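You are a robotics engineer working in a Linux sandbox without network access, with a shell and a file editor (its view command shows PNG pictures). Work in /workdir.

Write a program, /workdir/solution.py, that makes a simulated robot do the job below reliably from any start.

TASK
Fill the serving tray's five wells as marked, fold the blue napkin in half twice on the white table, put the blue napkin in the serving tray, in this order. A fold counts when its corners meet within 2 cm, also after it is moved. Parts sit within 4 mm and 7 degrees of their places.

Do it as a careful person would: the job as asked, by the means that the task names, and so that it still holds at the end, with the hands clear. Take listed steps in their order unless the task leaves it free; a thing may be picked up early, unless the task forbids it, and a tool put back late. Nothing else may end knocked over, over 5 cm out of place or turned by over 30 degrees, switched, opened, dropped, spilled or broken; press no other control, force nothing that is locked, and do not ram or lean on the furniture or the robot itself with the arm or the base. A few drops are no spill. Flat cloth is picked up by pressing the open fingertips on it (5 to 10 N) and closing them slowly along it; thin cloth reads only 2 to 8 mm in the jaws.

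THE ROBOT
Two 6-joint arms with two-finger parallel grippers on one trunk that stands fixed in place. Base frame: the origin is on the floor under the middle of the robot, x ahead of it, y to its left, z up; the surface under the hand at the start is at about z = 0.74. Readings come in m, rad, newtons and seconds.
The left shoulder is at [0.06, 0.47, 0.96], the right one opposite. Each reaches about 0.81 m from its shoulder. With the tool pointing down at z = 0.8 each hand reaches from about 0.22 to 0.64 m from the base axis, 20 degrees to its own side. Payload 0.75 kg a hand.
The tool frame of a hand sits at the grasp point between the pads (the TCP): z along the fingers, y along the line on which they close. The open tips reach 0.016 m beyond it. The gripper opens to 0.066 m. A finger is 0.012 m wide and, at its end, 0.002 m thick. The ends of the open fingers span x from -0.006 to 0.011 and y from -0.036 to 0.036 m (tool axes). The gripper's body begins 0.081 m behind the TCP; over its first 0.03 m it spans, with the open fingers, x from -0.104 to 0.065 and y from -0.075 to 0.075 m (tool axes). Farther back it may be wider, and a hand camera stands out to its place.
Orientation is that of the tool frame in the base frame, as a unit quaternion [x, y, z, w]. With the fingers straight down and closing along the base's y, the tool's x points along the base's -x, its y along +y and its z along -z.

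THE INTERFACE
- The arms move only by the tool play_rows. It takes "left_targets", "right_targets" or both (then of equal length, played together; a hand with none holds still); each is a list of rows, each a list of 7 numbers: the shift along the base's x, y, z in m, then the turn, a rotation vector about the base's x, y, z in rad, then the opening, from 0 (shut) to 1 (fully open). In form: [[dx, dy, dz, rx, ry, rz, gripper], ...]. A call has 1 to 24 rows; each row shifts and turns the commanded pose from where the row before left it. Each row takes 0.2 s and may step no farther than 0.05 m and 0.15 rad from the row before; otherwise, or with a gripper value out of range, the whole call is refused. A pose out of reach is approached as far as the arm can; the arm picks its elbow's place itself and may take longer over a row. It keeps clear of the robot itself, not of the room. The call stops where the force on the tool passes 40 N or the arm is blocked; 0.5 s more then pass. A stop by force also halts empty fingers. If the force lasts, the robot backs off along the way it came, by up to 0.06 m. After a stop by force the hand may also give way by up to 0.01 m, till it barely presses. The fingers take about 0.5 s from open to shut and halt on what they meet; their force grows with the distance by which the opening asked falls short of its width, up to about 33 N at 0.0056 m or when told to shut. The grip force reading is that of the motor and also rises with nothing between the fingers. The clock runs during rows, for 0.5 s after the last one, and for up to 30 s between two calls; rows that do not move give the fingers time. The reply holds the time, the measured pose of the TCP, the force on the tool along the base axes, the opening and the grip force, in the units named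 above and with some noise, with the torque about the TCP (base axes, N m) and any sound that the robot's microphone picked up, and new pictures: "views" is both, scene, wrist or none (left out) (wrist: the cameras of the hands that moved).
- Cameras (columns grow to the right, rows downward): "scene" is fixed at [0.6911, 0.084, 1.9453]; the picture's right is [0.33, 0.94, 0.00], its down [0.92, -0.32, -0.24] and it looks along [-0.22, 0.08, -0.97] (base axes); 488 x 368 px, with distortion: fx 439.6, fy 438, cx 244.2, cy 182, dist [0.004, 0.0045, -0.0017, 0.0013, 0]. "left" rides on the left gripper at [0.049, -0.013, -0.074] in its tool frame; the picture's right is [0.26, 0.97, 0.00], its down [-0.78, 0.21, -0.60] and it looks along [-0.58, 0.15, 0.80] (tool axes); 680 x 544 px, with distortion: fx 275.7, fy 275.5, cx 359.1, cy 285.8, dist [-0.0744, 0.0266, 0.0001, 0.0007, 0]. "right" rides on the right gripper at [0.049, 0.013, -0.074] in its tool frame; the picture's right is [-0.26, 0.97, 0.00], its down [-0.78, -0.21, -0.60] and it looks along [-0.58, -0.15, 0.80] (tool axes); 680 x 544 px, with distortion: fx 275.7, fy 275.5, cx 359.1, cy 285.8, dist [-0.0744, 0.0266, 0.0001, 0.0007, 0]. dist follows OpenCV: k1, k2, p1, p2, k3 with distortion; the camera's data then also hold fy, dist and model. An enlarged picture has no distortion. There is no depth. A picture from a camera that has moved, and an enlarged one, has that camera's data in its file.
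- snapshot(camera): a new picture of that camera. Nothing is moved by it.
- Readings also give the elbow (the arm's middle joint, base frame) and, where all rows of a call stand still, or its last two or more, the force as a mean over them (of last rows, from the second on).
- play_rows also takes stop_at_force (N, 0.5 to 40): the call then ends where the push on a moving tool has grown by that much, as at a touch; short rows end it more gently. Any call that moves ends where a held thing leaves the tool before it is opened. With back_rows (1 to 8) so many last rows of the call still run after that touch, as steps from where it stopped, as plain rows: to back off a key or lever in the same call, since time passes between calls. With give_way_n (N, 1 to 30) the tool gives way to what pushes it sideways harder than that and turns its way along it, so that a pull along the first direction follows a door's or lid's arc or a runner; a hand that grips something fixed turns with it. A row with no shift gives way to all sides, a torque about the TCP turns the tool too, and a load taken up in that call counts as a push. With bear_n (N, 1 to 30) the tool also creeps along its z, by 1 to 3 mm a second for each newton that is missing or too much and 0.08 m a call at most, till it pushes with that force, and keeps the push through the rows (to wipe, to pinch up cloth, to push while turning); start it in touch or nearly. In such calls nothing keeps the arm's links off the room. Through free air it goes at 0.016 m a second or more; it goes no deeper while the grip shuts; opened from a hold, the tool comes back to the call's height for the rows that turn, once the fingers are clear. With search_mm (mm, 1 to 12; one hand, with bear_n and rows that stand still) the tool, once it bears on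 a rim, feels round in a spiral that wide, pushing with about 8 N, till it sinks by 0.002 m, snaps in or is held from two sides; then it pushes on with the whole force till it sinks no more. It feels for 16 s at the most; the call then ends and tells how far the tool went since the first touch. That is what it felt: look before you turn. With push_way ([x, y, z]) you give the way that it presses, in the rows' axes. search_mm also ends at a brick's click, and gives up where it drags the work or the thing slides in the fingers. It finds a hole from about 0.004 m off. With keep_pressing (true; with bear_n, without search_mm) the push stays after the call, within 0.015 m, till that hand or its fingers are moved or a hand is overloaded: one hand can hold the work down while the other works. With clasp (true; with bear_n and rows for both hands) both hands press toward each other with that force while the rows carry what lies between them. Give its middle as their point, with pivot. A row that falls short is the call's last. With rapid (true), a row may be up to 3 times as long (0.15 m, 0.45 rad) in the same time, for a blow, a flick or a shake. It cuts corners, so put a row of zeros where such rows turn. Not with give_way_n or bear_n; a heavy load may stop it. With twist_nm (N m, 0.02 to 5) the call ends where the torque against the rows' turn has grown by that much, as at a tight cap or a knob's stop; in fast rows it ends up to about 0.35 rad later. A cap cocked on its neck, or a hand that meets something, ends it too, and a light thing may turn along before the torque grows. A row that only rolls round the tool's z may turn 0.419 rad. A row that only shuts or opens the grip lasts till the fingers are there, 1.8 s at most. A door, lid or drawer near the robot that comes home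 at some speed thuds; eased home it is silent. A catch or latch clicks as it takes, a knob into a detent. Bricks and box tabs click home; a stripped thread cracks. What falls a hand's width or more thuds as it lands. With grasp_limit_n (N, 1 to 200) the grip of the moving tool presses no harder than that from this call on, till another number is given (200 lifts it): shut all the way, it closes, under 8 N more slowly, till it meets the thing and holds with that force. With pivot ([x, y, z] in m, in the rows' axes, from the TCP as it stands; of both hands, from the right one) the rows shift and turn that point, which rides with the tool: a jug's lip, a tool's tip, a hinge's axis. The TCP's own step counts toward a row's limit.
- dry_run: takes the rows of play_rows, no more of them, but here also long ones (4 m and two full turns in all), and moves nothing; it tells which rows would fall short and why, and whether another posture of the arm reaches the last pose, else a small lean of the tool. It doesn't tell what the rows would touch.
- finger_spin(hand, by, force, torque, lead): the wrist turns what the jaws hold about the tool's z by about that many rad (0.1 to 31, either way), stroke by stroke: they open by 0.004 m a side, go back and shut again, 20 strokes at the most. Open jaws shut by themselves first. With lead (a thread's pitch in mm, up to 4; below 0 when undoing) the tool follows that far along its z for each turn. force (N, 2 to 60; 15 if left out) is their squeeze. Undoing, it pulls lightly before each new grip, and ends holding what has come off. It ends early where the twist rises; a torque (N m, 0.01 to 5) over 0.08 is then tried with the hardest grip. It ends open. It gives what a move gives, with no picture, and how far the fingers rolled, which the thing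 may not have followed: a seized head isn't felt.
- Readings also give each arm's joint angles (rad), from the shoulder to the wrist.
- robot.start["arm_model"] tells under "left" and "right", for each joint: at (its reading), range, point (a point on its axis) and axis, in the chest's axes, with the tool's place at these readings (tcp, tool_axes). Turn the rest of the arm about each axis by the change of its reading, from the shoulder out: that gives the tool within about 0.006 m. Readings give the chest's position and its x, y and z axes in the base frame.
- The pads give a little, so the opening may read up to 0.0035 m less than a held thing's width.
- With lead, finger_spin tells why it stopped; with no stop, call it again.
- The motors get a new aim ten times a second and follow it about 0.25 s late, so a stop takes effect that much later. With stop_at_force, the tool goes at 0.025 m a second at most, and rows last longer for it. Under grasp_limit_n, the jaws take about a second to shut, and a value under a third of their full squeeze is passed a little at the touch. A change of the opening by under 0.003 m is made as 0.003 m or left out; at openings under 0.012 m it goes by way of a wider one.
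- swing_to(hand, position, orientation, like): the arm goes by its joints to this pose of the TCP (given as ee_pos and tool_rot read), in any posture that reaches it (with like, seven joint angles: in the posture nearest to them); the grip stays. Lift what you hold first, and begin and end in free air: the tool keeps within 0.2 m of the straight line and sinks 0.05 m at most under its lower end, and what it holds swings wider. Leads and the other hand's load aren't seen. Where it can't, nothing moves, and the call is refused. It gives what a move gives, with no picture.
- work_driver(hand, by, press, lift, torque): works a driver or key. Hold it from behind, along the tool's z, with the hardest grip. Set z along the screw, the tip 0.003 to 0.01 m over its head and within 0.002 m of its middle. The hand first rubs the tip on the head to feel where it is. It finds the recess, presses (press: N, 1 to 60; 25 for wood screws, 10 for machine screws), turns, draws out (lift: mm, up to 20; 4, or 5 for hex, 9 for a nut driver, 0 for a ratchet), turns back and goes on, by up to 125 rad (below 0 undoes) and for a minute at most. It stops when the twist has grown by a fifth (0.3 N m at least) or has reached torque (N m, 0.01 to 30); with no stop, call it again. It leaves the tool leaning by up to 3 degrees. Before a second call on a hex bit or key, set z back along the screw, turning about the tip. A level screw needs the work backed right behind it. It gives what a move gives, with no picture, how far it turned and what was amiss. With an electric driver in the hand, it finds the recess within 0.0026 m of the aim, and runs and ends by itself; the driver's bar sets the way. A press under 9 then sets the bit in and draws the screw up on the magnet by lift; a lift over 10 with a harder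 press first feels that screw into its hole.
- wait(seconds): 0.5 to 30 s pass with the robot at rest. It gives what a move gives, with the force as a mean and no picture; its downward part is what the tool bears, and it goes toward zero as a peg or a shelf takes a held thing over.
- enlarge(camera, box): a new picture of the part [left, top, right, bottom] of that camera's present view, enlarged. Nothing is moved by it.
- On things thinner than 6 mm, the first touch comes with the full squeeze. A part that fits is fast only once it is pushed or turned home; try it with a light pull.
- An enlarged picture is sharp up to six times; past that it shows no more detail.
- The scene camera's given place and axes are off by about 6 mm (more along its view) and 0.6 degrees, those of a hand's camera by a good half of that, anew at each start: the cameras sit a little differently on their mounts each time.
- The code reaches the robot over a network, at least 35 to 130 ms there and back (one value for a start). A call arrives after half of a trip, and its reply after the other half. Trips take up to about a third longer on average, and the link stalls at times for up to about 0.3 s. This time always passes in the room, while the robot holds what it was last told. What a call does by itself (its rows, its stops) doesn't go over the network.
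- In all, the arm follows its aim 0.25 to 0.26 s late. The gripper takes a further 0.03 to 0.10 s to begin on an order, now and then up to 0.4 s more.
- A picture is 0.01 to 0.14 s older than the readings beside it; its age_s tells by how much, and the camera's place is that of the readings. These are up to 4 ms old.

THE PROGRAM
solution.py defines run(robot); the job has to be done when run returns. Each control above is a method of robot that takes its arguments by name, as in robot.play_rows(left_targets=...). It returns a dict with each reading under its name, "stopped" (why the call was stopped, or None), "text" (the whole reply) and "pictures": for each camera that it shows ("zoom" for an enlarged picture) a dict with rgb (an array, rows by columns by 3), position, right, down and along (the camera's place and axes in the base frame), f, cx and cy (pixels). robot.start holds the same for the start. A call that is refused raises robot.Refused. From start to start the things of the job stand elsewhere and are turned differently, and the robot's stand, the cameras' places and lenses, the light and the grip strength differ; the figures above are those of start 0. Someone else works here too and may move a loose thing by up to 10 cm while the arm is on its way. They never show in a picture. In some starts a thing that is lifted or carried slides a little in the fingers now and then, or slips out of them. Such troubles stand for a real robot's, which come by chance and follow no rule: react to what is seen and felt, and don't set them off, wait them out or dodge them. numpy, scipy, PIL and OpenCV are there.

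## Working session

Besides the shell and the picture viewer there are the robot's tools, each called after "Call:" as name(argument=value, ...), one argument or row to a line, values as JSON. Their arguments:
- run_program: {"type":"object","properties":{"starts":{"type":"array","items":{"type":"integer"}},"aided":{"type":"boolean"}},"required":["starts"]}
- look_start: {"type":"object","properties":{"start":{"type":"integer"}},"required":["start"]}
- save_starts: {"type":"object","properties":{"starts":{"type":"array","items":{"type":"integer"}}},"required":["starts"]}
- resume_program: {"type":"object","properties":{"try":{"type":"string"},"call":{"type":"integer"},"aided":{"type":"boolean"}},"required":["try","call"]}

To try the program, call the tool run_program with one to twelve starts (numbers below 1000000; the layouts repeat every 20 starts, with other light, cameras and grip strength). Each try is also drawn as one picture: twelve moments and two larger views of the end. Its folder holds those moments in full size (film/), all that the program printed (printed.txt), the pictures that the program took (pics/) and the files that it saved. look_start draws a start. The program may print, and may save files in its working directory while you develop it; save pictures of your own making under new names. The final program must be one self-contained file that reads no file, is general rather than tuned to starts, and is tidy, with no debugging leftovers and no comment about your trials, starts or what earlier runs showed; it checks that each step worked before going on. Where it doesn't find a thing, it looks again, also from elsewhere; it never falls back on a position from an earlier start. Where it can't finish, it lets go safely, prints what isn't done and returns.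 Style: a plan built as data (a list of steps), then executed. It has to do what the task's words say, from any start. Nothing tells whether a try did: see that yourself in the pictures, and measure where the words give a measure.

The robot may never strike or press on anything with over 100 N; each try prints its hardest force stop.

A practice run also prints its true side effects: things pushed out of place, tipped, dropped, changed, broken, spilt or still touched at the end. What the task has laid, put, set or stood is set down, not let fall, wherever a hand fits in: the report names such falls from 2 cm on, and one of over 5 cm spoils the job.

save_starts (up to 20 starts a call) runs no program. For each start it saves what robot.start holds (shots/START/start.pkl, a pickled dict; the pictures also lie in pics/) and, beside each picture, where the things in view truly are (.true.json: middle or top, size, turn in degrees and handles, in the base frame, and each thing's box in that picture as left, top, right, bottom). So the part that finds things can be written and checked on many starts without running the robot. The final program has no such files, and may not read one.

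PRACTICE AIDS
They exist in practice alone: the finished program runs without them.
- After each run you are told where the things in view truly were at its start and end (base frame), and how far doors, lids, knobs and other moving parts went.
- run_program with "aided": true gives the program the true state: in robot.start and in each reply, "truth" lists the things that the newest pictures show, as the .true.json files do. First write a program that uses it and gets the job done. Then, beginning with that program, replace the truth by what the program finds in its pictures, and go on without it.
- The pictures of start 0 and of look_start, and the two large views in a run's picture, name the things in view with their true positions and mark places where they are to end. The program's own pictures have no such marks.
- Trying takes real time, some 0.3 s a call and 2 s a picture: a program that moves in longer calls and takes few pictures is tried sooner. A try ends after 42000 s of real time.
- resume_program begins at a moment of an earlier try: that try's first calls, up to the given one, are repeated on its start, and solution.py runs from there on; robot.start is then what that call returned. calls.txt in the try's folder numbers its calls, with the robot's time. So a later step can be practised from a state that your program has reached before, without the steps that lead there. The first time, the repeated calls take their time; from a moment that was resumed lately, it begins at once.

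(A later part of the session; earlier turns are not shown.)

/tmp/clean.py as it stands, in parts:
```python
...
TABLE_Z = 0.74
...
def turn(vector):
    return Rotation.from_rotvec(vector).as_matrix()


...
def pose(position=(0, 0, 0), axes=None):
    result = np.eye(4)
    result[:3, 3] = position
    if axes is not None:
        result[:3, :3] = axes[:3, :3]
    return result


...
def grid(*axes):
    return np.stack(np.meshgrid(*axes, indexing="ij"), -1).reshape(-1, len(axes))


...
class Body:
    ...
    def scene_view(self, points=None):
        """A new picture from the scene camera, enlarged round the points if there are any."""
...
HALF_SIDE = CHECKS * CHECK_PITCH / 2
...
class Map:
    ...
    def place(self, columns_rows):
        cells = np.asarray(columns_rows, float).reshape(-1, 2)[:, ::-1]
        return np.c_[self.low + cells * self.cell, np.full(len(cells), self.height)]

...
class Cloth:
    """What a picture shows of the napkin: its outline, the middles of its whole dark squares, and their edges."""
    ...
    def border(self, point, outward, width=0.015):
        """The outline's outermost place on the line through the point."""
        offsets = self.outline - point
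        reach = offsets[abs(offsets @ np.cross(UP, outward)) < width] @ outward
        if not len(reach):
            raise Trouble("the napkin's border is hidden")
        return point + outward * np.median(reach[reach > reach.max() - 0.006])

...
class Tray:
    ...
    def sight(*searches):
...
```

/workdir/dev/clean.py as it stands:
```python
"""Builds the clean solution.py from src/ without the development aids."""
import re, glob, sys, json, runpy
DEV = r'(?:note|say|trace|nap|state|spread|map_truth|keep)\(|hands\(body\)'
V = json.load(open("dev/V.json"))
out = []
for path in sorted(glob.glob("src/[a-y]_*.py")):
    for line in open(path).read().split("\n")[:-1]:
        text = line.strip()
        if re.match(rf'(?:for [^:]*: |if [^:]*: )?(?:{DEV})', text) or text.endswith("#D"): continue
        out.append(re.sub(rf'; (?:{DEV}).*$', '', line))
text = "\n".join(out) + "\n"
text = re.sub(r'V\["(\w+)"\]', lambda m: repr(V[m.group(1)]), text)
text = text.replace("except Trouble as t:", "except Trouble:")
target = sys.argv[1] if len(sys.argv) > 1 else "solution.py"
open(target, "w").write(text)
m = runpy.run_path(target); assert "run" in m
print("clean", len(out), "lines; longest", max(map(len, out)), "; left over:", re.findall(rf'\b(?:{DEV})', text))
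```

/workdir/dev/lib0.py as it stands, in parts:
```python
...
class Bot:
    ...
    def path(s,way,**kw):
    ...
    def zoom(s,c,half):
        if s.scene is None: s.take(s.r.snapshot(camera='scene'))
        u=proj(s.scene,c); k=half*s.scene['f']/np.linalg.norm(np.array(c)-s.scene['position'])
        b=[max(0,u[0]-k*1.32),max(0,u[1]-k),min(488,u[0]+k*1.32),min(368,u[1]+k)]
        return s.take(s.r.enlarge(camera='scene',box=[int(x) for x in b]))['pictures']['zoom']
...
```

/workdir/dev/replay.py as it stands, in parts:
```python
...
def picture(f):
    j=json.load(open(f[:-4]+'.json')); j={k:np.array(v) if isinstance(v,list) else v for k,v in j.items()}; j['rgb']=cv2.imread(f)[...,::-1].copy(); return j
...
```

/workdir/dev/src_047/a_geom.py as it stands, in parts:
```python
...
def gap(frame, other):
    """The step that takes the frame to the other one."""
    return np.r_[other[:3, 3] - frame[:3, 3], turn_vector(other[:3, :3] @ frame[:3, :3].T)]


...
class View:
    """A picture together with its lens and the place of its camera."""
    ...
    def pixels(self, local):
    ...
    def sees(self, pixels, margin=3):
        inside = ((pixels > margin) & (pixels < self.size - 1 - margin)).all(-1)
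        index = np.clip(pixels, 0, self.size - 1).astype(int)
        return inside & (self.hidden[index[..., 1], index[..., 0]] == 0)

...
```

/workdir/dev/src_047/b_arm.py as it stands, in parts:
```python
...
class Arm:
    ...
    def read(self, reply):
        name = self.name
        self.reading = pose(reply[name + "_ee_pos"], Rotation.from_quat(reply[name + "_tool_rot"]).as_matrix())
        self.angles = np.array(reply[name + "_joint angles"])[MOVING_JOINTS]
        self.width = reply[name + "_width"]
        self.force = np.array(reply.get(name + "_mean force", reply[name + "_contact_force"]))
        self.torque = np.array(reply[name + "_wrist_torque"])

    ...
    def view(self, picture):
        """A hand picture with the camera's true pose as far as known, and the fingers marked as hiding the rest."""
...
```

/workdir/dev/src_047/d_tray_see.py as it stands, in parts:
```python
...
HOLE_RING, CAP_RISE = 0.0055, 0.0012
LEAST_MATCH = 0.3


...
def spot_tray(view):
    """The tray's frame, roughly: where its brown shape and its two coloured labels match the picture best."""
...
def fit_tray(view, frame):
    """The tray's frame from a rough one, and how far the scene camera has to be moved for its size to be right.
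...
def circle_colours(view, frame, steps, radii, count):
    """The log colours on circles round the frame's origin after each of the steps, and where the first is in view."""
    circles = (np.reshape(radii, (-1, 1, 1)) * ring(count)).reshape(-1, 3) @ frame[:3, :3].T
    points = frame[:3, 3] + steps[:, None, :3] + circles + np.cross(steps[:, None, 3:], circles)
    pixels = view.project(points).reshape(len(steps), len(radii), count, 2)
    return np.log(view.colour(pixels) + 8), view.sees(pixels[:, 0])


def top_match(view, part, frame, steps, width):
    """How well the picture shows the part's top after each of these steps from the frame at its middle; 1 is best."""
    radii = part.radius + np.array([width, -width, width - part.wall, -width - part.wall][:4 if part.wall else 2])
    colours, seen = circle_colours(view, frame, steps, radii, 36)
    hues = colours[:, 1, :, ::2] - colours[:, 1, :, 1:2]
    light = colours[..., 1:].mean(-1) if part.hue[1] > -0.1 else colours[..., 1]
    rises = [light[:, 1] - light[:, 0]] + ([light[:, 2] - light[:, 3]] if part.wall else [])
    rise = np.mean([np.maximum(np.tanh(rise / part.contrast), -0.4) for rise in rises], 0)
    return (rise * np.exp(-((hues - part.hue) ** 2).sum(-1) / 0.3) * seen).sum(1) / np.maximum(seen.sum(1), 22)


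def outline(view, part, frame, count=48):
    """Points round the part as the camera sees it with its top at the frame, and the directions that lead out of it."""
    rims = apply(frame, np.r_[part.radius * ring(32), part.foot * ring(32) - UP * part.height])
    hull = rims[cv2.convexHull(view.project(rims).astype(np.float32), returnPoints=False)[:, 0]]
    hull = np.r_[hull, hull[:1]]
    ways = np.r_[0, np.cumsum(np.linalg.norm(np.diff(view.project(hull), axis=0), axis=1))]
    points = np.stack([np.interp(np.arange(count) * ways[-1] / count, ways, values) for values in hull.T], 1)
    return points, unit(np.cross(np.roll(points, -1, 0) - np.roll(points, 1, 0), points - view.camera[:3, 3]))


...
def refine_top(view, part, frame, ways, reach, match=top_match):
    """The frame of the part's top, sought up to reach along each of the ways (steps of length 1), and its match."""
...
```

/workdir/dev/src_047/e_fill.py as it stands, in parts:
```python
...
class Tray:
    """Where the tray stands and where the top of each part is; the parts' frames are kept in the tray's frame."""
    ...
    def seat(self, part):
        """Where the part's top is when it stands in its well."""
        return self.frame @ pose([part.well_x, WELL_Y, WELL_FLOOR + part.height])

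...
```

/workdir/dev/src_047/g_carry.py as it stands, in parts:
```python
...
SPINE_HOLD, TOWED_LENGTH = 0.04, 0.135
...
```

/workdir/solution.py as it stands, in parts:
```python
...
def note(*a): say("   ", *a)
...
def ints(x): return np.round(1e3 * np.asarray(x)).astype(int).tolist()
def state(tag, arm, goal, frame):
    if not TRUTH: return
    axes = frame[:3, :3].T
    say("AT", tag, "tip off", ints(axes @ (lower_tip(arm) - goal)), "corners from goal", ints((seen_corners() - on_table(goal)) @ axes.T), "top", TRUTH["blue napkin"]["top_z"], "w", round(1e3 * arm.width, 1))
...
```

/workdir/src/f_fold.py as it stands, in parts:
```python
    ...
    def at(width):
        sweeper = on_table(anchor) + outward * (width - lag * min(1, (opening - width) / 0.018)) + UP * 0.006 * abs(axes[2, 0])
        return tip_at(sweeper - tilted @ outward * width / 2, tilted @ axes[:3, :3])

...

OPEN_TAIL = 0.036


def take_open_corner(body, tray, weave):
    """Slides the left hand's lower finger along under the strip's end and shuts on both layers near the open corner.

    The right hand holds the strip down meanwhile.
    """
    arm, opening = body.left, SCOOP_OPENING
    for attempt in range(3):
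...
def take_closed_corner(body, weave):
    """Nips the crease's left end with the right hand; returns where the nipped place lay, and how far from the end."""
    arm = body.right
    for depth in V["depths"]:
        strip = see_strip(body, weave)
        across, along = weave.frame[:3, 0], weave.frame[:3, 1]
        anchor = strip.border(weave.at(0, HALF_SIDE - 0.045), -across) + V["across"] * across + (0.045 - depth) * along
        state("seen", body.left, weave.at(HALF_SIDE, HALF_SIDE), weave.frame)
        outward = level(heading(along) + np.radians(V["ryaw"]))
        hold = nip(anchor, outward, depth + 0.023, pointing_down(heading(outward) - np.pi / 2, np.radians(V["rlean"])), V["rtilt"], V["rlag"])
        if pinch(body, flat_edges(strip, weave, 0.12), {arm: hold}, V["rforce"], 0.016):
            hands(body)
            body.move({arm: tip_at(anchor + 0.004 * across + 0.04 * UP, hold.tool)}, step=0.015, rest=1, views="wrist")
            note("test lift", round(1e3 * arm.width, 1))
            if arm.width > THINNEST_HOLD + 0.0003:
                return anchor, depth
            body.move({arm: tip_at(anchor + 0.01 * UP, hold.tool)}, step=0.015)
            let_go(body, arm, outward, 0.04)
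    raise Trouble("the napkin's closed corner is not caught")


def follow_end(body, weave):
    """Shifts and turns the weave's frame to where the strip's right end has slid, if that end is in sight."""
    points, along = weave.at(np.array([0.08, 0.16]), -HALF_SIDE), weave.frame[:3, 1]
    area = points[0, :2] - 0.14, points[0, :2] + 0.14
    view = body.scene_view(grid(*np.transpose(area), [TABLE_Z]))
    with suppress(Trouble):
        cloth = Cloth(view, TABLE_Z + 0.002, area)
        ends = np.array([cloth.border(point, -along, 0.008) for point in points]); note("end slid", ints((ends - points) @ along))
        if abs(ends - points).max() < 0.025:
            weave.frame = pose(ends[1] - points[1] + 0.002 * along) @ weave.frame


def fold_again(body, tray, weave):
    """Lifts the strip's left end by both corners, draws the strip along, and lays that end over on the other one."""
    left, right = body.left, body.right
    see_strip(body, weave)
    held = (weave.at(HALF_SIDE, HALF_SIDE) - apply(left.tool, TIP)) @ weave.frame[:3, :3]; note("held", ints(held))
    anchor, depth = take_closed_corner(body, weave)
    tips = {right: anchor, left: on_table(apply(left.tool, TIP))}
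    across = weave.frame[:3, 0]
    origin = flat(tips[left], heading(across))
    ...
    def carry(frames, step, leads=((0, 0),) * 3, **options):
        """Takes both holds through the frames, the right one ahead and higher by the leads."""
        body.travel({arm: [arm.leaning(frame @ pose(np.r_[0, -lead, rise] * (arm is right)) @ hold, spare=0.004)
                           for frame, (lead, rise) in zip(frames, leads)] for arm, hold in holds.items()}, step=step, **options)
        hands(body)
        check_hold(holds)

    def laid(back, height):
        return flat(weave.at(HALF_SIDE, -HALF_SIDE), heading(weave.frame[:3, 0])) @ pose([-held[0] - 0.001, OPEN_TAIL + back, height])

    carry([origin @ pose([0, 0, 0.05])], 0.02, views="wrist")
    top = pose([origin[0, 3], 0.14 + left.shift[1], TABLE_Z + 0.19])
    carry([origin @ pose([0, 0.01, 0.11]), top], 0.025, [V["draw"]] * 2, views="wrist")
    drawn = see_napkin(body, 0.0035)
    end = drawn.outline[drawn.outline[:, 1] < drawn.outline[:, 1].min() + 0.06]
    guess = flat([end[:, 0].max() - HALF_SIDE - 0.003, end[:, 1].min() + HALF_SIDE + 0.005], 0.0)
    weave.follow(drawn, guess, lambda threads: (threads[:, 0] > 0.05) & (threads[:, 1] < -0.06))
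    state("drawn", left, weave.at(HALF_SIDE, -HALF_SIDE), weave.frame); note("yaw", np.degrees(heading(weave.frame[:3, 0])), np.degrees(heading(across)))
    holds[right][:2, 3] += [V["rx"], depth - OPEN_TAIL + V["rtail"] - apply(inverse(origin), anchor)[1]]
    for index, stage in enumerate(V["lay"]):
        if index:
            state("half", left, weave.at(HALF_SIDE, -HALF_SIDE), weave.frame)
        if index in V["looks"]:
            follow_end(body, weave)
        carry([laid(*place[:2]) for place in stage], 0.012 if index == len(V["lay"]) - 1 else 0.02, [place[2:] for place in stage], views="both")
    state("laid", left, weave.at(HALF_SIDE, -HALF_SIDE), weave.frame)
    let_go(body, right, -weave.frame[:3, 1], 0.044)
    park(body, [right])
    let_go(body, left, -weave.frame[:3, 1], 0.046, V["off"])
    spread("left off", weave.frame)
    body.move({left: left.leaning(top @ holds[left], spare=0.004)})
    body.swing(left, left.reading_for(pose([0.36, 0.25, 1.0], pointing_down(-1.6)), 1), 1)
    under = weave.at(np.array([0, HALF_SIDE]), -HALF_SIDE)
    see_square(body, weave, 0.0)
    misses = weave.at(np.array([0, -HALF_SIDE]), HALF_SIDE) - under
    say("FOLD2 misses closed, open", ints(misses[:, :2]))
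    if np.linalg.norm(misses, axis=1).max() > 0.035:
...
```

```bash
cd /workdir && cat src/g_carry.py src/z_dev.py; cat dev/e22.py dev/e23.py
```

```text
# ---------------------------------------------------------------- laying the napkin in the tray

SPINE_HOLD, TOWED_LENGTH = 0.04, 0.135


def towing(start, end):
    """Frames for a hand that tows a flat thing from lying behind the frame start to lying behind the frame end."""
    tails = [apply(start, -TOWED_LENGTH * Y), apply(end, -(TOWED_LENGTH + 0.06) * Y)]
    length = np.linalg.norm(tails[1] - tails[0])
    curve = CubicHermiteSpline([0, length], tails, [start[:3, 1], end[:3, 1]])
    frames = [flat(curve(way), heading(curve(way, 1)) - np.pi / 2) @ pose(TOWED_LENGTH * Y) for way in np.arange(0.006, length, 0.012)]
    return frames + straight(frames[-1], end, 0.012)


def towing_heights(tray, frames):
    """How high the napkin's leading edge has to be at each frame to pass over the rim and the parts."""
    ways = np.r_[0, np.cumsum(np.linalg.norm(np.diff([frame[:3, 3] for frame in frames], axis=0), axis=1))]
    needs = np.full(len(frames), 0.062)
    for index, frame in enumerate(frames):
        for part in tray.tops:
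            aside, ahead, height = apply(inverse(frame), tray.top(part)[:3, 3])
            if abs(aside) < 0.095 + part.radius and abs(ahead) < 0.025 + part.radius:
                needs[index] = max(needs[index], height + 0.04)
    heights = (needs - 0.7 * abs(ways - ways[:, None])).max(1)
    return np.minimum(heights, np.minimum(0.035 + 1.2 * ways, FLOOR_TOP + 0.012 + 0.9 * (ways[-1] - ways)))


def bay_frame(tray):
    """The frame of the napkin's place in the tray, with y along the side of the tray that runs to the left."""
    middle, yaw = apply(tray.frame, BAY_MIDDLE), heading(tray.frame[:3, 0])
    frame = flat(middle, wrap(4 * yaw) / 4)
    if tray.frame[:3, 1] @ frame[:3, 1] < -0.7:
        return flat(middle + 0.035 * tray.frame[:3, 0], wrap(4 * yaw) / 4)
    return frame


def lay_in_tray(body, tray, weave):
    """Nips the folded napkin by its spine, lifts that over the rim and tows the rest after it into the tray."""
    arm = body.left
    for attempt in range(3):
        tray.survey(body)
        square = see_square(body, weave, 0.0); spread("before carry", weave.frame)
        frame, sides = square.box(); note("stack", ints(frame[:2, 3]), ints(sides), np.degrees(heading(frame[:3, 0])))
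        ahead = -weave.frame[:3, 1]
        anchor = square.border(frame[:3, 3], ahead, 0.03) - (V["spine"] + 0.005 * attempt) * ahead
        hold = nip(anchor, ahead, min(FULL_OPENING, V["spine"] + 0.018 + 0.003 * attempt), astride(arm, anchor, heading(ahead) - np.pi / 2, 0).tool, V["tilt"], V["lag"])
        if pinch(body, square.edges[(square.edges.points - anchor) @ ahead < -0.01], {arm: hold}, 4, 0.022):
            break
    else:
        raise Trouble("the folded napkin is not caught")
    start = flat(apply(arm.tool, TIP), heading(ahead) - np.pi / 2)
    frames = towing(start, bay_frame(tray) @ pose(Y * ((anchor - frame[:3, 3]) @ ahead + V["more"])))
    tools = [arm.leaning(tip_at(apply(each, UP * height), each @ pose(axes=pointing_down(0))), spare=0.008)
             for each, height in zip(frames, towing_heights(tray, frames))]
    note("room", round(1e3 * min(tray.clearance(apply(tool, hand_points(0))) for tool in tools[:-3])), ints(towing_heights(tray, frames)))
    tools = [raised(arm.tool, 0.02)] + tools
    for way in np.array_split(np.arange(len(tools)), 4):
        body.travel({arm: [tools[index] for index in way]}, step=0.02, views="both"); spread("towing")
        check_hold([arm])
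    let_go(body, arm, frames[-1][:3, 1], 0.04)


def check_tray(body, tray, weave):
    """Looks whether the parts are still in their wells and the napkin lies flat within the rim."""
    tray.survey(body)
    square = see_square(body, weave, FLOOR_TOP); spread("END", weave.frame)
    local = apply(inverse(tray.frame), square.outline) - BAY_MIDDLE
    say("FINAL seated", len(tray.seated), "margins", ints(BAY_HALF + local.min(0)[:2]), ints(BAY_HALF - local.max(0)[:2]), "sides", ints(square.box()[1]))
    if len(tray.seated) < len(PARTS):
        raise Trouble("a part has left its well")
    if (abs(local[:, :2]) - BAY_HALF).max() > 0.015:
        raise Trouble("the napkin lies over the tray's rim")


# ---------------------------------------------------------------- the plan

Step = namedtuple("Step", "what action things")


def make_plan():
    weave = Weave()
    return [Step("find the tray and its parts", get_bearings, ()),
            *[Step(f"stand the {part.name} in its well", fill_well, (part,)) for part in PARTS],
            Step("fold the napkin in half", fold_once, (weave,)),
            Step("take the folded napkin's open corner", take_open_corner, (weave,)),
            Step("fold the napkin in half again", fold_again, (weave,)),
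            Step("lay the napkin in the tray", lay_in_tray, (weave,)),
            Step("check the filled tray", check_tray, (weave,))]


def stand_down(body):
    """Sets down what the hands hold, lets go, and takes them away."""
    holders = {arm: 0.0 for arm in body.arms.values() if arm.opening == 0 and arm.width > THINNEST_HOLD}
    for _ in range(3 if holders else 0):
        body.grip(holders, rows=24, bear_n=2, push_way=DOWN)
    for arm in holders:
        body.grip({arm: min(FULL_OPENING, arm.width + 0.02)}, rows=4)
        body.move({arm: raised(arm.tool, 0.1)}, step=0.02)


def run(robot):
    body, tray, plan = Body(robot), Tray(), make_plan()
    for index, step in enumerate(plan):
        try:
            step.action(body, tray, *step.things)
        except (Trouble, robot.Refused) as trouble:
            print(f"Stopped: {trouble}.\nNot done: {'; '.join(each.what for each in plan[index:])}.")
            with suppress(Trouble, robot.Refused):
                stand_down(body)
            return
        print(f"Done: {step.what}.")


# ---- development aids
import time, os, pickle
np.set_printoptions(precision=1, suppress=True, linewidth=200)
T0 = time.time()
CALLS = [0]
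TRUTH = {}
LOG = open("log.txt", "w") if "runs" in os.getcwd() else None
def say(*a): print(*a, file=LOG, flush=True)
def note(*a): say("   ", *a)
def trace(body, reply, plans):
    odd = [l for l in reply["text"].split("\n") if not l.startswith(("left_", "right_", "chest", "t:")) and "joints allow" not in l]
    o = f'[{CALLS[0]}] t={reply["t"]:.1f} ({time.time()-T0:.0f})'
    for arm in plans: o += f' | {arm.name[0]} {1e3*arm.tool[:3,3]} e{1e3*gap(arm.aim,arm.reading)[:3]} F{arm.force.round()} w{1e3*arm.width:.1f}'
    say(o, *odd, reply["stopped"] or "")
class Spy:
    def __init__(s, robot):
        s._r = robot; s.start = robot.start; s.Refused = robot.Refused; s.log = [("start", {}, robot.start)]; s._see(robot.start)
    def _see(s, r):
        seen = set()
        for t in r.get("truth") or []:
            if t["name"] not in seen: TRUTH[t["name"]] = t; seen.add(t["name"])
    def __getattr__(s, name):
        def call(**k):
            r = getattr(s._r, name)(**k); CALLS[0] += 1; s._see(r)
            if LOG: pickle.dump((name, k, {a: b for a, b in r.items() if a != "pictures"}), open("calls.pkl", "ab"))
            return r
        return call
def keep(kind, view, part, top, across=None, path="kept.pkl"):
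    if LOG or path != "kept.pkl": pickle.dump(dict(kind=kind, call=CALLS[0], part=part.name, camera=view.camera.copy(), top=top, across=across, hidden=cv2.imencode(".png", view.hidden)[1], truth=next((t for n, t in TRUTH.items() if part.name in n and "label" not in n and "well" not in n and "tilt" in t), None)), open(path, "ab"))
def nap(tag=""):
    t = TRUTH.get("blue napkin")
    if t is None: return
    c = np.array(t["own_corners"]); d = lambda i, j: round(1e3 * np.linalg.norm(c[i] - c[j]))
    say("    NAPKIN", tag, (1e3 * c).round().astype(int).tolist(), t["top_z"], t["lies_open"], "d03 d12 d01 d23 d02 d13", d(0, 3), d(1, 2), d(0, 1), d(2, 3), d(0, 2), d(1, 3)); return c
def start_number():
    import re
    return int(re.search(r"start(\d+)", os.getcwd()).group(1))
V = {}
SEEN = [np.eye(3)[:2]]
def corners(): return np.array(TRUTH["blue napkin"]["own_corners"])
def seen_corners():
    c = corners(); return np.c_[np.c_[c[:, :2], np.ones(4)] @ SEEN[0].T, c[:, 2]]
def similar(a, b):
    a, b = a @ [1, 1j], b @ [1, 1j]; k = np.vdot(a - a.mean(), b - b.mean()) / np.vdot(a - a.mean(), a - a.mean()); t = b.mean() - k * a.mean()
    return np.array([[k.real, -k.imag, t.real], [k.imag, k.real, t.imag]])
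def map_truth(weave):
    if not TRUTH: return
    seen = weave.at(HALF_SIDE * np.array([-1, -1, 1, 1]), HALF_SIDE * np.array([1, -1, -1, 1]))[:, :2]
    SEEN[0] = similar(corners()[:, :2], seen)
    note("truth map residual", 1e3 * (seen_corners()[:, :2] - seen).ravel())
def ints(x): return np.round(1e3 * np.asarray(x)).astype(int).tolist()
def state(tag, arm, goal, frame):
    if not TRUTH: return
    axes = frame[:3, :3].T
    say("AT", tag, "tip off", ints(axes @ (lower_tip(arm) - goal)), "corners from goal", ints((seen_corners() - on_table(goal)) @ axes.T), "top", TRUTH["blue napkin"]["top_z"], "w", round(1e3 * arm.width, 1))
def spread(tag, frame=np.eye(4)):
    if not TRUTH: return
    c = seen_corners(); w = np.linalg.norm(c[:, None] - c, axis=2).max()
    say("SPREAD", tag, round(1e3 * w), ints((c - on_table(c[1:3].mean(0))) @ frame[:3, :3]), "at", ints(c[1:3].mean(0)[:2]), "top", TRUTH["blue napkin"]["top_z"], TRUTH["blue napkin"]["lies_open"])
def hands(body):
    B = np.r_[HAND_BOXES, [[[-0.027, -0.06, -0.068], [0.027, 0.06, -0.04]]]]; P = np.concatenate([grid(*np.linspace(lo, hi, 5).T) for lo, hi in B]); a, b = body.left.tool, body.right.tool
    note("hands", round(1e3 * min(box_distance(apply(inverse(a) @ b, P), B), box_distance(apply(inverse(b) @ a, P), B))), ints(apply(b, TIP) - apply(a, TIP)), np.degrees(body.left.angles[3:]).round(), np.degrees(body.right.angles[3:]).round())
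def run(robot):
    try: trial(robot)
    except Trouble as t: say("TROUBLE", t)
    except Exception:
        import traceback; say("CRASH", traceback.format_exc())
        if LOG is None: raise
class Keeper(pickle.Pickler):
    def persistent_id(s, o):
        if isinstance(o, Spy): return "robot"
        if isinstance(o, Part): return "part:" + o.name
        if isinstance(o, type) and globals().get(o.__name__) is o and o.__module__ == Part.__module__: return "class:" + o.__name__
def checkpoint(path, index, body, tray, weave):
    body.overview._blurred = {}
    with open(path, "wb") as f: Keeper(f).dump((index, body, tray, weave, SEEN[0], CALLS[0], dict(TRUTH)))
def restore(path, spy):
    class Loader(pickle.Unpickler):
        def persistent_load(s, p):
            return spy if p == "robot" else next(x for x in PARTS if x.name == p[5:]) if p.startswith("part:") else globals()[p[6:]]
    index, body, tray, weave, SEEN[0], CALLS[0], truth = Loader(open(path, "rb")).load()
    TRUTH.update(truth)
    return index, body, tray, weave
def drive(robot, variant, skip=lambda step: False):
    """The whole plan, or a queued job (dev/jobs/START_*.json: run, call, V, do) from a checkpoint."""
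    import glob, json
    s = start_number(); spy = Spy(robot); plan = make_plan(); first = 0; job = None
    V.update(json.load(open("/workdir/dev/V.json")))
    if robot.start["t"] > 0:
        for f in sorted(glob.glob(f"/workdir/dev/jobs/{s}_*.json")):
            try: os.rename(f, f + ".taken"); job = json.load(open(f + ".taken")); break
            except OSError: pass
        first, body, tray, weave = restore(f"/workdir/runs/{job['run']}_start{s}/ck_{job['call']}.pkl", spy)
        plan = [step._replace(things=(weave,)) if step.things and isinstance(step.things[0], Weave) else step for step in plan]
        V.update(job["V"]); say("JOB", job)
        if job.get("do"): return globals()[job["do"]](body, tray, weave)
    else:
        if LOG: pickle.dump(robot.start, open("start.pkl", "wb"))
        body, tray, weave = Body(spy), Tray(), plan[-1].things[0]; V.update(variant(s))
    say("VARIANT", V)
    for index, step in list(enumerate(plan))[first:(job or {}).get("until")]:
        if not job and skip(step): continue
        say("STEP", step.what, CALLS[0])
        if LOG and not job: checkpoint(f"ck_{CALLS[0]}.pkl", index, body, tray, weave)
        try: step.action(body, tray, *step.things)
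        except Trouble as t:
            if step.action is not fill_well: raise
            say("TROUBLE", t)
    say("DONE")
def nip_trial(body, tray, weave):
    V["depths"] = V["depths"][:V.get("tries", 1)]
    try: take_closed_corner(body, weave); print("CAUGHT", round(1e3 * body.right.width, 1))
    except Trouble as t: print("MISSED", t)
def trial(robot): drive(robot, lambda s: {})
def trial(robot): drive(robot, lambda s: {}, lambda step: step.action in (fill_well, lay_in_tray, check_tray))
```

```bash
cd /workdir && cat dev/replay.py; grep -h "seated?" runs/043_start77/log.txt | tail -12; echo; grep -h "seated?" runs/039_start40/log.txt | tail -12; ls runs/043_start77 runs/043_start77/pics | head -30; cat src/c_cloth_see.py
```

```text
"""replays a try offline with its own solution.py and writes checkpoints; usage replay.py RUN STARTS"""
import sys, os, json, glob, pickle, types; sys.path.insert(0,'/workdir/dev')
import numpy as np, cv2
from calls import calls
def picture(f):
    j=json.load(open(f[:-4]+'.json')); j={k:np.array(v) if isinstance(v,list) else v for k,v in j.items()}; j['rgb']=cv2.imread(f)[...,::-1].copy(); return j
class Over(BaseException): pass
class Recorded:
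    class Refused(Exception): pass
    def __init__(s,run,n):
        s.d=f'/workdir/runs/{run}_start{n}'; s.c=calls(run,n); s.i=0; s.worst=0
        s.start=pickle.load(open(s.d+'/start.pkl' if os.path.exists(s.d+'/start.pkl') else f'/workdir/shots/{n}/start.pkl','rb'))
        ids=sorted({int(os.path.basename(x).split('_')[0]) for x in glob.glob(s.d+'/pics/*.png')})[1:]
        s.ids=dict(zip([i for i,(a,k,r) in enumerate(s.c,1) if a in('snapshot','enlarge') or k.get('views') not in (None,'none')],ids))
        s.start['pictures']={k:picture(f'{s.d}/pics/000_{k}.png') for k in ('scene','left','right')}
    def __getattr__(s,name):
        def call(**k):
            if s.i>=len(s.c): raise Over
            n,k0,r=s.c[s.i]; s.i+=1
            if n!=name or any(np.shape(k.get(a))!=np.shape(k0[a]) for a in k0): print('DIVERGED at',s.i,n,name); raise Over
            s.worst=max([s.worst]+[abs(np.array(k[a])-k0[a]).max() for a in k if a.endswith('targets')])
            return {**r,'pictures':{os.path.basename(f)[4:-4]:picture(f) for f in glob.glob(f'{s.d}/pics/{s.ids.get(s.i,999):03d}_*.png')}}
        return call
def module(path):
    m=types.ModuleType('S'); exec(compile(open(path).read(),path,'exec'),m.__dict__); return m
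if __name__=='__main__':
    run=sys.argv[1]
    for n in map(int,sys.argv[2].split(',')):
        r=Recorded(run,n); S=module(r.d+'/solution.py'); exec(open('/workdir/dev/ck.py').read(),S.__dict__); S.start_number=lambda:n
        for t in r.c[1][2].get('truth',[]): S.TRUTH.setdefault(t['name'],t)
        def say(*a):
            if a and a[0]=='STEP':
                f=sys._getframe(1).f_locals; plan=S.PLAN
                S.checkpoint(f'{r.d}/ck_{S.CALLS[0]}.pkl',[p.what for p in plan].index(a[1]),f['body'],f['tray'],plan[-1].things[0])
        S.PLAN=S.make_plan(); S.make_plan=lambda:S.PLAN; S.say=say
        try: S.trial(r)
        except (Over,S.Trouble) as e: print(repr(e))
        print(n,'calls',r.i,'of',len(r.c),'worst',r.worst,sorted(int(f.split('ck_')[1][:-4]) for f in glob.glob(r.d+'/ck_*')),flush=True)
    seated? pepper shaker 0.34 [ 1.1 -4. ]
    seated? juice glass 0.54 [-0.5 -1.8]
    seated? butter pot 0.6 [-0.5 -0.5]
    seated? dip pot 0.7 [-0.4 -0.4]
    seated? salt shaker 0.75 [-1.  -1.1]
    seated? pepper shaker 0.34 [ 1.2 -4. ]
    seated? juice glass 0.54 [-0.5 -1.6]
    seated? butter pot 0.6 [-0.5 -0.5]
    seated? dip pot 0.7 [-0.4 -0.4]
    seated? salt shaker 0.75 [-1.  -1.2]
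    seated? pepper shaker 0.34 [ 1.3 -4. ]
    seated? juice glass 0.54 [-0.5 -1.6]

    seated? pepper shaker 0.49 [-0.7 -3. ]
    seated? juice glass 0.31 [-1.1  0.5]
    seated? butter pot 0.71 [-0.4 -1. ]
    seated? dip pot 0.78 [-0.1 -1.6]
    seated? salt shaker 0.81 [ 0.1 -1.4]
    seated? pepper shaker 0.4 [ 0.7 -3.3]
    seated? juice glass 0.62 [-1.6 -0.8]
    seated? butter pot 0.71 [-0.5 -1. ]
    seated? dip pot 0.78 [-0.1 -1.6]
    seated? salt shaker 0.8 [ 0.1 -1.4]
    seated? pepper shaker 0.36 [-1.1 -5.1]
    seated? juice glass 0.62 [-1.6 -0.8]
runs/043_start77:
calls.pkl
calls.txt
ck_0.pkl
ck_102.pkl
ck_127.pkl
ck_138.pkl
ck_165.pkl
ck_181.pkl
ck_19.pkl
ck_5.pkl
ck_56.pkl
ck_71.pkl
ck_85.pkl
film
film.png
kept.pkl
log.txt
pics
printed.txt
solution.py
start.pkl

runs/043_start77/pics:
000_left.json
000_left.png
000_right.json
000_right.png
000_scene.json
000_scene.png


# ---------------------------------------------------------------- seeing the napkin

CHECK_LOOK = (0.85, 0.52, 0.17, 0.25)
CHECK_PITCH, STRIPE, CHECKS = 0.0603, 0.0133, 6
HALF_SIDE = CHECKS * CHECK_PITCH / 2
WORK_AREA = ((0.16, -0.42), (0.86, 0.62))


class Map:
    """A picture redrawn as seen from straight above, on a level plane; rows run along x and columns along y."""

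    def __init__(self, view, low, high, height, cell=0.001):
        self.low, self.cell, self.height = np.array(low[:2], float), cell, height
        axes = [np.arange(a, b, cell) for a, b in zip(low[:2], high[:2])]
        self.points = grid(*axes, [height]).reshape(len(axes[0]), len(axes[1]), 3)
        pixels = view.project(self.points)
        self.seen = view.sees(pixels, 0)
        self.rgb = view.colour(pixels, 0.5) * self.seen[..., None]
        bright = self.rgb[self.seen] if self.seen.any() else np.ones((1, 3))
        self.white = np.median(bright[bright.min(1) >= np.percentile(bright.min(1), 85)], 0)
        self.shade = self.rgb / np.maximum(self.white, 1)

    def place(self, columns_rows):
        cells = np.asarray(columns_rows, float).reshape(-1, 2)[:, ::-1]
        return np.c_[self.low + cells * self.cell, np.full(len(cells), self.height)]

    def cells(self, points):
        return ((np.asarray(points)[..., :2] - self.low) / self.cell)[..., ::-1]

    def blueness(self):
        red, _, blue = np.moveaxis(self.shade, -1, 0)
        return (blue - red) / (blue + red + 0.1)


def check_edges(plan):
    """The outlines of the napkin's dark squares."""
    dark = plan.blueness() > 0.27
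    red = cv2.GaussianBlur(plan.shade[..., 0], (0, 0), 0.8)
    slope = np.stack(np.gradient(cv2.GaussianBlur(red, (0, 0), 1.2))[::-1], -1)
    edges = Edges()
    for outline in cv2.findContours(dark.astype(np.uint8), cv2.RETR_LIST, cv2.CHAIN_APPROX_NONE)[0]:
        if cv2.contourArea(outline) * plan.cell ** 2 < 4e-4:
            continue
        cells = outline[::8, 0].astype(np.float32)
        outward = unit(sample(slope, cells))
        offsets = np.arange(-4, 4.1, 0.25)
        rise = np.maximum(np.gradient(sample(red, cells[:, None] + outward[:, None] * offsets[:, None]), axis=1), 0)
        weights = np.maximum(rise - 0.5 * rise.max(1, keepdims=True), 0) + 1e-9
        cells = cells + outward * ((weights * offsets).sum(1) / weights.sum(1))[:, None]
        across = np.c_[outward[:, ::-1], np.zeros(len(cells))]
        edges += Edges(plan.place(cells), np.cross(UP, across), [CHECK_LOOK] * len(cells))[rise.sum(1) > 0.2]
    return edges


def flat(point, yaw):
    """A frame on the table."""
    return pose([point[0], point[1], TABLE_Z], turn(UP * yaw))


def on_table(points):
    return points * [1, 1, 0] + UP * TABLE_Z


def rigid_fit(points, places):
    """The level shift and turn that take the points closest to the places."""
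    a, b = points - points.mean(0), places - places.mean(0)
    rotation = turn(UP * np.arctan2(np.cross(a, b)[:, 2].sum(), (a * b)[:, :2].sum()))
    return pose(places.mean(0) - rotation @ points.mean(0), rotation)


class Cloth:
    """What a picture shows of the napkin: its outline, the middles of its whole dark squares, and their edges."""

    def __init__(self, view, height, area):
        self.plan = plan = Map(view, *area, height)
        self.blue = blue = cv2.GaussianBlur(plan.blueness(), (0, 0), 1.0) * (plan.shade[..., 2] > 0.3)
        squares = cv2.morphologyEx((blue > 0.27).astype(np.uint8), cv2.MORPH_OPEN, np.ones((5, 5)))
        cloth = cv2.morphologyEx((blue > 0.045) * cv2.dilate(squares, np.ones((45, 45))), cv2.MORPH_CLOSE, np.ones((5, 5)))
        labels, count = ndimage.label(cv2.morphologyEx(cloth, cv2.MORPH_OPEN, np.ones((3, 3))))
        darks = ndimage.sum(blue > 0.27, labels, np.arange(count + 1))
        if darks[1:].max(initial=0) * plan.cell ** 2 < 0.003:
            raise Trouble("the napkin is not in sight")
        mask = ndimage.binary_fill_holes(labels == 1 + darks[1:].argmax())
        self.outline = plan.place(cv2.findContours(mask.astype(np.uint8), cv2.RETR_EXTERNAL, cv2.CHAIN_APPROX_NONE)[0][0])
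        self.share = mask.sum() * plan.cell ** 2 / (2 * HALF_SIDE) ** 2
        self.edges = check_edges(plan)
        red = cv2.GaussianBlur(plan.shade[..., 0], (0, 0), 0.8)
        dark = mask & (red < (np.median(red[mask & (blue > 0.27)]) + np.median(red[mask & (blue < 0.2)])) / 2)
        dark = cv2.morphologyEx(dark.astype(np.uint8), cv2.MORPH_OPEN, np.ones((7, 7)))
        _, _, stats, middles = cv2.connectedComponentsWithStats(dark)
        sizes = stats[:, cv2.CC_STAT_AREA] * (plan.cell / (CHECK_PITCH - STRIPE)) ** 2
        self.squares = plan.place(middles[(sizes > 0.8) & (sizes < 1.25)])

    def box(self):
        """The frame of the smallest rectangle round the outline, turned by 45 degrees at most, and its sides."""
        corners = cv2.boxPoints(cv2.minAreaRect(self.outline[:, :2].astype(np.float32)))
        frame = flat(corners.mean(0), wrap(4 * heading(corners[1] - corners[0])) / 4)
        return frame, np.ptp(apply(inverse(frame), self.outline), axis=0)[:2]

    def border(self, point, outward, width=0.015):
        """The outline's outermost place on the line through the point."""
        offsets = self.outline - point
        reach = offsets[abs(offsets @ np.cross(UP, outward)) < width] @ outward
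        if not len(reach):
            raise Trouble("the napkin's border is hidden")
        return point + outward * np.median(reach[reach > reach.max() - 0.006])

    def blueness_at(self, points):
        return sample(self.blue, self.plan.cells(points))


class Weave:
    """The napkin's own shape, taken while it lies open: where its threads run, in a frame at its middle.

    Once it is folded, the frame is that of the layer which was last seen on top.
    """

    def __init__(self):
        self.frame, self.threads, self.squares, self.weights = np.eye(4), None, None, None

    def learn(self, cloth):
        frame, _ = cloth.box()
        if len(cloth.squares) < 30:
            raise Trouble("the napkin is not seen lying open")
        local = apply(inverse(frame), cloth.squares)[:, :2]
        index = np.round((local - (local.min(0) + local.max(0)) / 2) / CHECK_PITCH - 0.5) + 0.5
        self.threads = np.c_[index * CHECK_PITCH, np.zeros(len(index))]
        for axis, way in enumerate(np.eye(3)[:2]):
            beyond = [cloth.squares[index[:, axis] * side > 2] + side * CHECK_PITCH / 2 * frame[:3, axis] for side in (-1, 1)]
            low, high = (np.median(cloth.blueness_at(points)) for points in beyond)
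            self.threads += np.sign(low - high) * STRIPE / 2 * way
        self.frame = rigid_fit(self.threads, cloth.squares)
        self.squares = apply(inverse(self.frame), cloth.squares)
        nearness = self.nearness(self.threads)
        self.weights = np.linalg.solve(nearness + 0.01 * np.eye(len(nearness)), self.squares - self.threads)

    def nearness(self, threads):
        distances = np.linalg.norm(np.reshape(threads, (-1, 1, 3)) - self.threads, axis=2)
        return np.exp(-0.5 * (distances / 0.08) ** 2)

    def at(self, along, across):
        """Where the point lies that is that far from the middle, counted along the threads."""
        threads = np.stack(np.broadcast_arrays(along, across, 0.0), -1)
        return on_table(apply(self.frame, threads + (self.nearness(threads) @ self.weights).reshape(threads.shape)))

    def follow(self, cloth, guess, uppermost):
        """Finds the frame of the part that is uppermost (a test on thread places), from a guess."""
        own = self.squares[uppermost(self.threads)]
        for reach in (0.029, 0.015, 0.006):
            distances = np.linalg.norm(apply(guess, own)[:, None] - cloth.squares, axis=2)
            matched = distances.min(1, initial=1) < reach
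            if matched.sum() < max(2, len(own) / 2):
                raise Trouble("the napkin's top layer does not lie flat")
            guess = rigid_fit(own[matched], cloth.squares[distances.argmin(1)[matched]])
        self.frame = guess


def see_napkin(body, height):
    """The napkin in an enlarged scene picture, taken to lie at this height over the table."""
    outline = Cloth(body.scene_view(), TABLE_Z + height, WORK_AREA).outline[:, :2]
    middle, half = (outline.min(0) + outline.max(0)) / 2, np.maximum(np.ptp(outline, axis=0) / 2 + 0.04, 0.2)
    view = body.scene_view(grid(*np.transpose([middle - half, middle + half]), [TABLE_Z]))
    return Cloth(view, TABLE_Z + height, (middle - half - 0.05, middle + half + 0.05))
```

```bash
cd /workdir && ls runs/043_start77/pics | tail -12; python3 - <<'E'
import cv2,glob,numpy as np
out=[]
for r in ('043_start77','039_start40'):
    fs=sorted(glob.glob(f'runs/{r}/pics/*zoom.png'))
    print(fs[-4:])
    im=cv2.imread(fs[-2]); print(im.shape); out.append(cv2.resize(im,None,fx=760/im.shape[0],fy=760/im.shape[0]))
cv2.imwrite('dev/t.png',np.hstack(out))
E
```

```text
211_left.json
211_left.png
212_left.json
212_left.png
214_scene.json
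214_scene.png
215_zoom.json
215_zoom.png
217_scene.json
217_scene.png
218_zoom.json
218_zoom.png
['runs/043_start77/pics/199_zoom.png', 'runs/043_start77/pics/202_zoom.png', 'runs/043_start77/pics/215_zoom.png', 'runs/043_start77/pics/218_zoom.png']
(372, 488, 3)
['runs/039_start40/pics/265_zoom.png', 'runs/039_start40/pics/268_zoom.png', 'runs/039_start40/pics/281_zoom.png', 'runs/039_start40/pics/284_zoom.png']
(372, 488, 3)
```

View /workdir/dev/t.png

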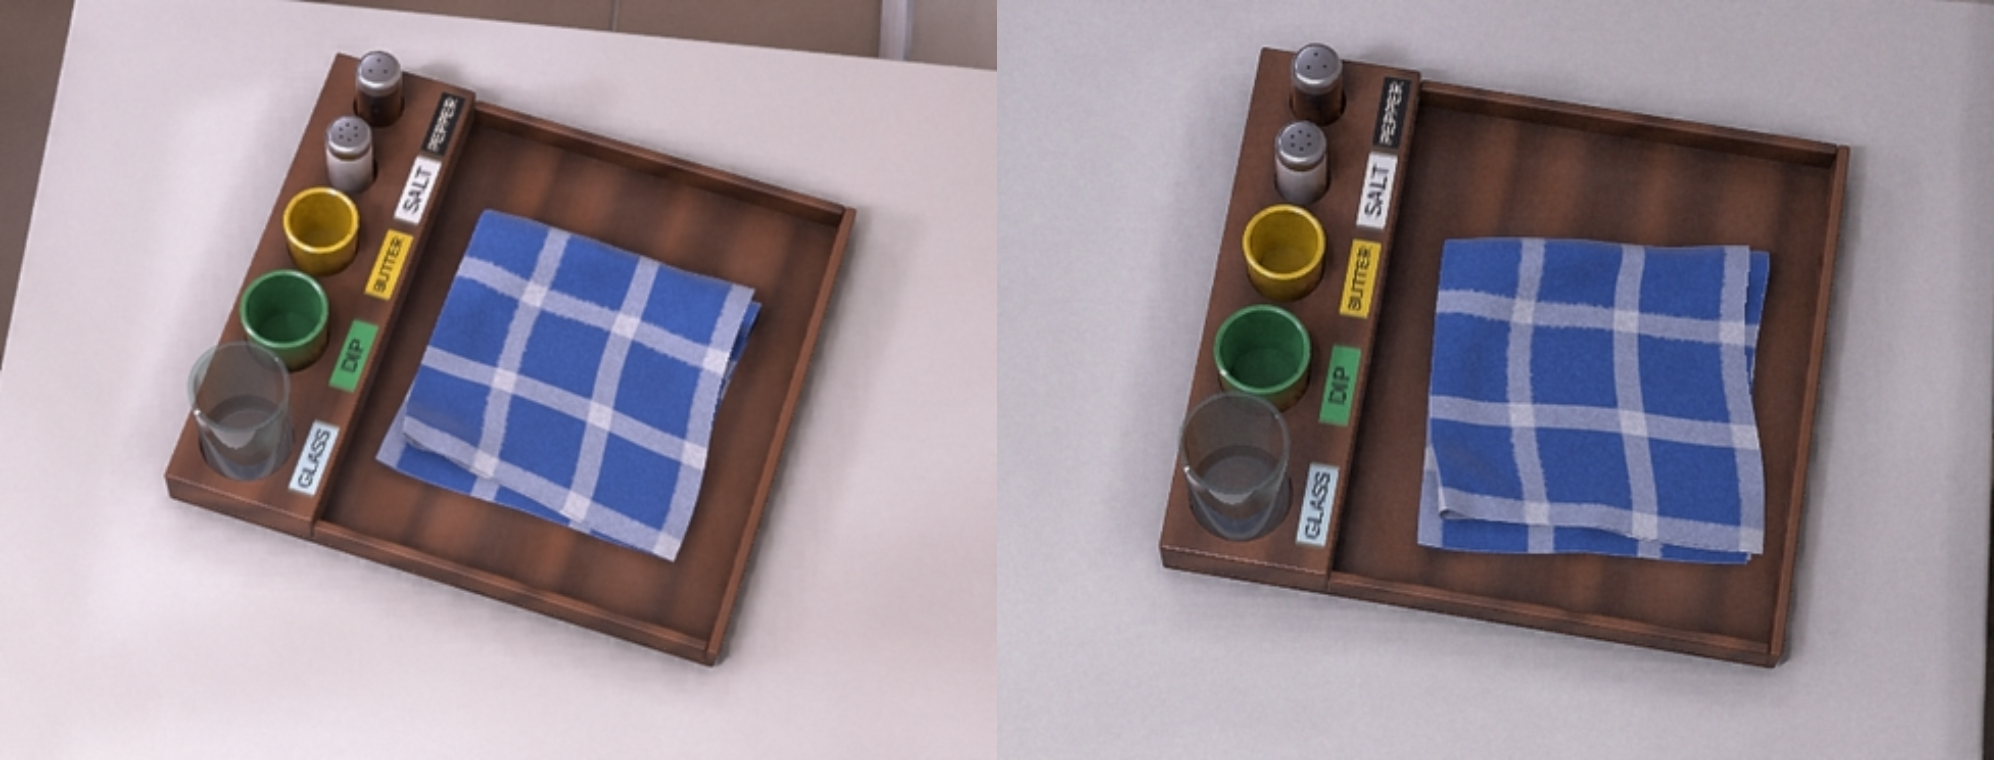

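```bash
cd /workdir && cp -r src dev/src_048pre && python3 - <<'E'
import re
p='src/d_tray_see.py'; s=open(p).read()
old=s[s.index('def top_match'):s.index('def outline(')]
new='''def top_match(view, part, frame, steps, width):
    """How well the picture shows the part's top after each of these steps from the frame at its middle; 1 is best.

    The top is lighter than what lies beside it, unless that is white.
    """
    radii = part.radius + np.array([-width, width, width - part.wall, -width - part.wall][:4 if part.wall else 2])
    colours, seen = circle_colours(view, frame, steps, radii, 36)
    hues = colours[:, 0, :, ::2] - colours[:, 0, :, 1:2]
    light = colours[..., 1:].mean(-1) if part.hue[1] > -0.1 else colours[..., 1]
    rises = (light[:, ::2] - light[:, 1::2]) * np.where(colours[:, 1::2].min(-1) > np.log(WHITE_SHARE * view.white), -1, 1)
    rise = np.maximum(np.tanh(rises / part.contrast), -0.4).mean(1)
    return (rise * np.exp(-((hues - part.hue) ** 2).sum(-1) / 0.3) * seen).sum(1) / np.maximum(seen.sum(1), 22)


'''
s=s.replace(old,new).replace('LEAST_MATCH = 0.3\n','LEAST_MATCH, WHITE_SHARE = 0.3, 0.8\n').replace('view.sees(pixels[:, 0])','view.sees(pixels[:, 1])').replace('and where the first is in view','and where the second is in view')
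open(p,'w').write(s)
E
cat > dev/t51.py <<'E'
"""tray zooms of full runs: seat matches and spots, old against new top_match"""
import sys,glob,os,pickle; sys.path.insert(0,'dev')
from replay import *
def build(d):
    m=types.ModuleType('S'); exec(''.join(open(f).read() for f in sorted(glob.glob(d+'/[a-z]_*.py'))),m.__dict__); m.note=lambda *a:None; return m
if __name__=='__main__':
  A,B=build('dev/src_048pre'),build('src'); res={}
  for d in sorted(glob.glob('runs/039_start*')+glob.glob('runs/043_start*')):
    if 'FINAL' not in open(d+'/log.txt').read(): continue
    f=sorted(glob.glob(d+'/pics/*zoom.png'))[-2]; n=int(os.path.basename(f)[:3])
    for tag,S in (('old',A),('new',B)):
        v=S.View(picture(f)); fr=S.fit_tray(v,S.spot_tray(S.View(picture(f'{d}/pics/{n-1:03d}_scene.png'))))
        if fr is None: continue
        t=S.Tray(); t.frame=fr[0]; v.camera[:3,3]+=fr[1]
        for p in S.PARTS:
            top,m=S.refine_top(v,p,t.seat(p),np.eye(6)[:2],0.006); res.setdefault((p.name,tag),[]).append((m,1e3*np.linalg.norm(S.gap(t.seat(p),top)[:2])))
  for k,v in sorted(res.items()): v=np.array(v); print(k,len(v),'match',np.sort(v[:,0])[:4].round(2),v[:,0].mean().round(2),'off',np.sort(v[:,1])[-4:].round(1))
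E
python3 dev/t51.py
```

```text
('butter pot', 'new') 21 match [0.5 0.6 0.6 0.6] 0.67 off [1.5 1.5 1.8 2.2]
('butter pot', 'old') 21 match [0.5 0.6 0.6 0.6] 0.67 off [1.5 1.5 1.8 2.2]
('dip pot', 'new') 21 match [0.5 0.6 0.6 0.7] 0.69 off [1.5 1.6 1.7 1.7]
('dip pot', 'old') 21 match [0.5 0.6 0.6 0.7] 0.69 off [1.4 1.7 1.7 1.7]
('juice glass', 'new') 21 match [0.2 0.5 0.5 0.5] 0.57 off [1.8 2.9 2.9 5.7]
('juice glass', 'old') 21 match [0.2 0.3 0.4 0.4] 0.5 off [2.1 2.6 2.7 5.7]
('pepper shaker', 'new') 21 match [0.  0.5 0.5 0.5] 0.65 off [2.2 2.2 2.3 2.5]
('pepper shaker', 'old') 21 match [0.  0.3 0.4 0.4] 0.62 off [2.5 2.7 3.1 4.1]
('salt shaker', 'new') 21 match [0.4 0.6 0.6 0.6] 0.74 off [2.1 2.2 2.4 8.6]
('salt shaker', 'old') 21 match [0.4 0.6 0.6 0.6] 0.74 off [2.1 2.2 2.4 9.3]
```

```bash
cd /workdir && python3 - <<'E'
p='src/f_fold.py'; s=open(p).read()
def rep(a,b):
    global s
    assert s.count(a)==1,(a,s.count(a)); s=s.replace(a,b)
rep('OPEN_TAIL = 0.036\n','''OPEN_TAIL = 0.036
NIP_DEPTHS, NIP_WAY, NIP_LEAN = (0.027, 0.032, 0.029, 0.036, 0.032, 0.04), np.radians(32), np.radians(44)

# Places on the way down as the end is laid over: how far short of its goal and how high the left hand is, then how far
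# ahead of it and above it the right hand is. The right hand leaves some slack, or the lower layer would turn.
LAY_OVER = ((0.145, 0.156, -0.011, -0.008), (0.052, 0.07, 0.0, -0.003))
LAY_DOWN = ((0.002, 0.022, -0.002, 0.0), (-0.002, 0.014, -0.003, 0.0))
WAY_OFF_CORNER = ((0.008, 0.008), (0.017, 0.018), (0.028, 0.03), (0.04, 0.05), (0.045, 0.08))
''')
rep('V["depths"]','NIP_DEPTHS'); rep('V["across"]','0.025'); rep('np.radians(V["ryaw"])','NIP_WAY')
rep('np.radians(V["rlean"])), V["rtilt"], V["rlag"])','NIP_LEAN), 0.035, 0.0035)'); rep('V["rforce"]','3')
rep('[V["draw"]] * 2','[(0, -0.008)] * 2'); rep('[V["rx"], depth - OPEN_TAIL + V["rtail"] -','[-0.005, depth - OPEN_TAIL -'); rep('V["off"]','WAY_OFF_CORNER')
a=s.index('    for index, stage in enumerate(V["lay"])'); b=s.index('    state("laid"')
s=s[:a]+'''    carry([laid(*place[:2]) for place in LAY_OVER], 0.02, [place[2:] for place in LAY_OVER], views="both")
    state("half", left, weave.at(HALF_SIDE, -HALF_SIDE), weave.frame)
    follow_end(body, weave)
    carry([laid(*place[:2]) for place in LAY_DOWN], 0.012, [place[2:] for place in LAY_DOWN], views="both")
'''+s[b:]
a=s.index('def follow_end'); b=s.index('def fold_again')
s=s[:a]+'''def follow_end(body, weave):
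    """Shifts the weave's frame to where the strip's right end has slid, if that end is in sight."""
    point, along = weave.at(0.16, -HALF_SIDE), weave.frame[:3, 1]
    area = point[:2] - [0.22, 0.14], point[:2] + [0.06, 0.14]
    view = body.scene_view(grid(*np.transpose(area), [TABLE_Z]))
    with suppress(Trouble):
        slid = Cloth(view, TABLE_Z + 0.002, area).border(point, -along, 0.008) - point; note("end slid", ints(slid @ along))
        if np.linalg.norm(slid) < 0.025:
            weave.frame = pose(slid + 0.002 * along) @ weave.frame


'''+s[b:]
open(p,'w').write(s)
p='src/g_carry.py'; s=open(p).read()
rep('SPINE_HOLD, TOWED_LENGTH = 0.04, 0.135','SPINE_HOLD, TOWED_LENGTH = 0.034, 0.135')
s=s.replace('V["spine"]','SPINE_HOLD'); rep('V["tilt"], V["lag"]','0.157, 0.005'); rep('V["more"]','0.012')
open(p,'w').write(s)
E
echo '{}' > dev/V.json; grep -n 'V\[' src/[a-y]*.py; python3 dev/clean.py && python3 -m pyflakes solution.py 2>/dev/null | head
```

```text
clean 1835 lines; longest 162 ; left over: []
```

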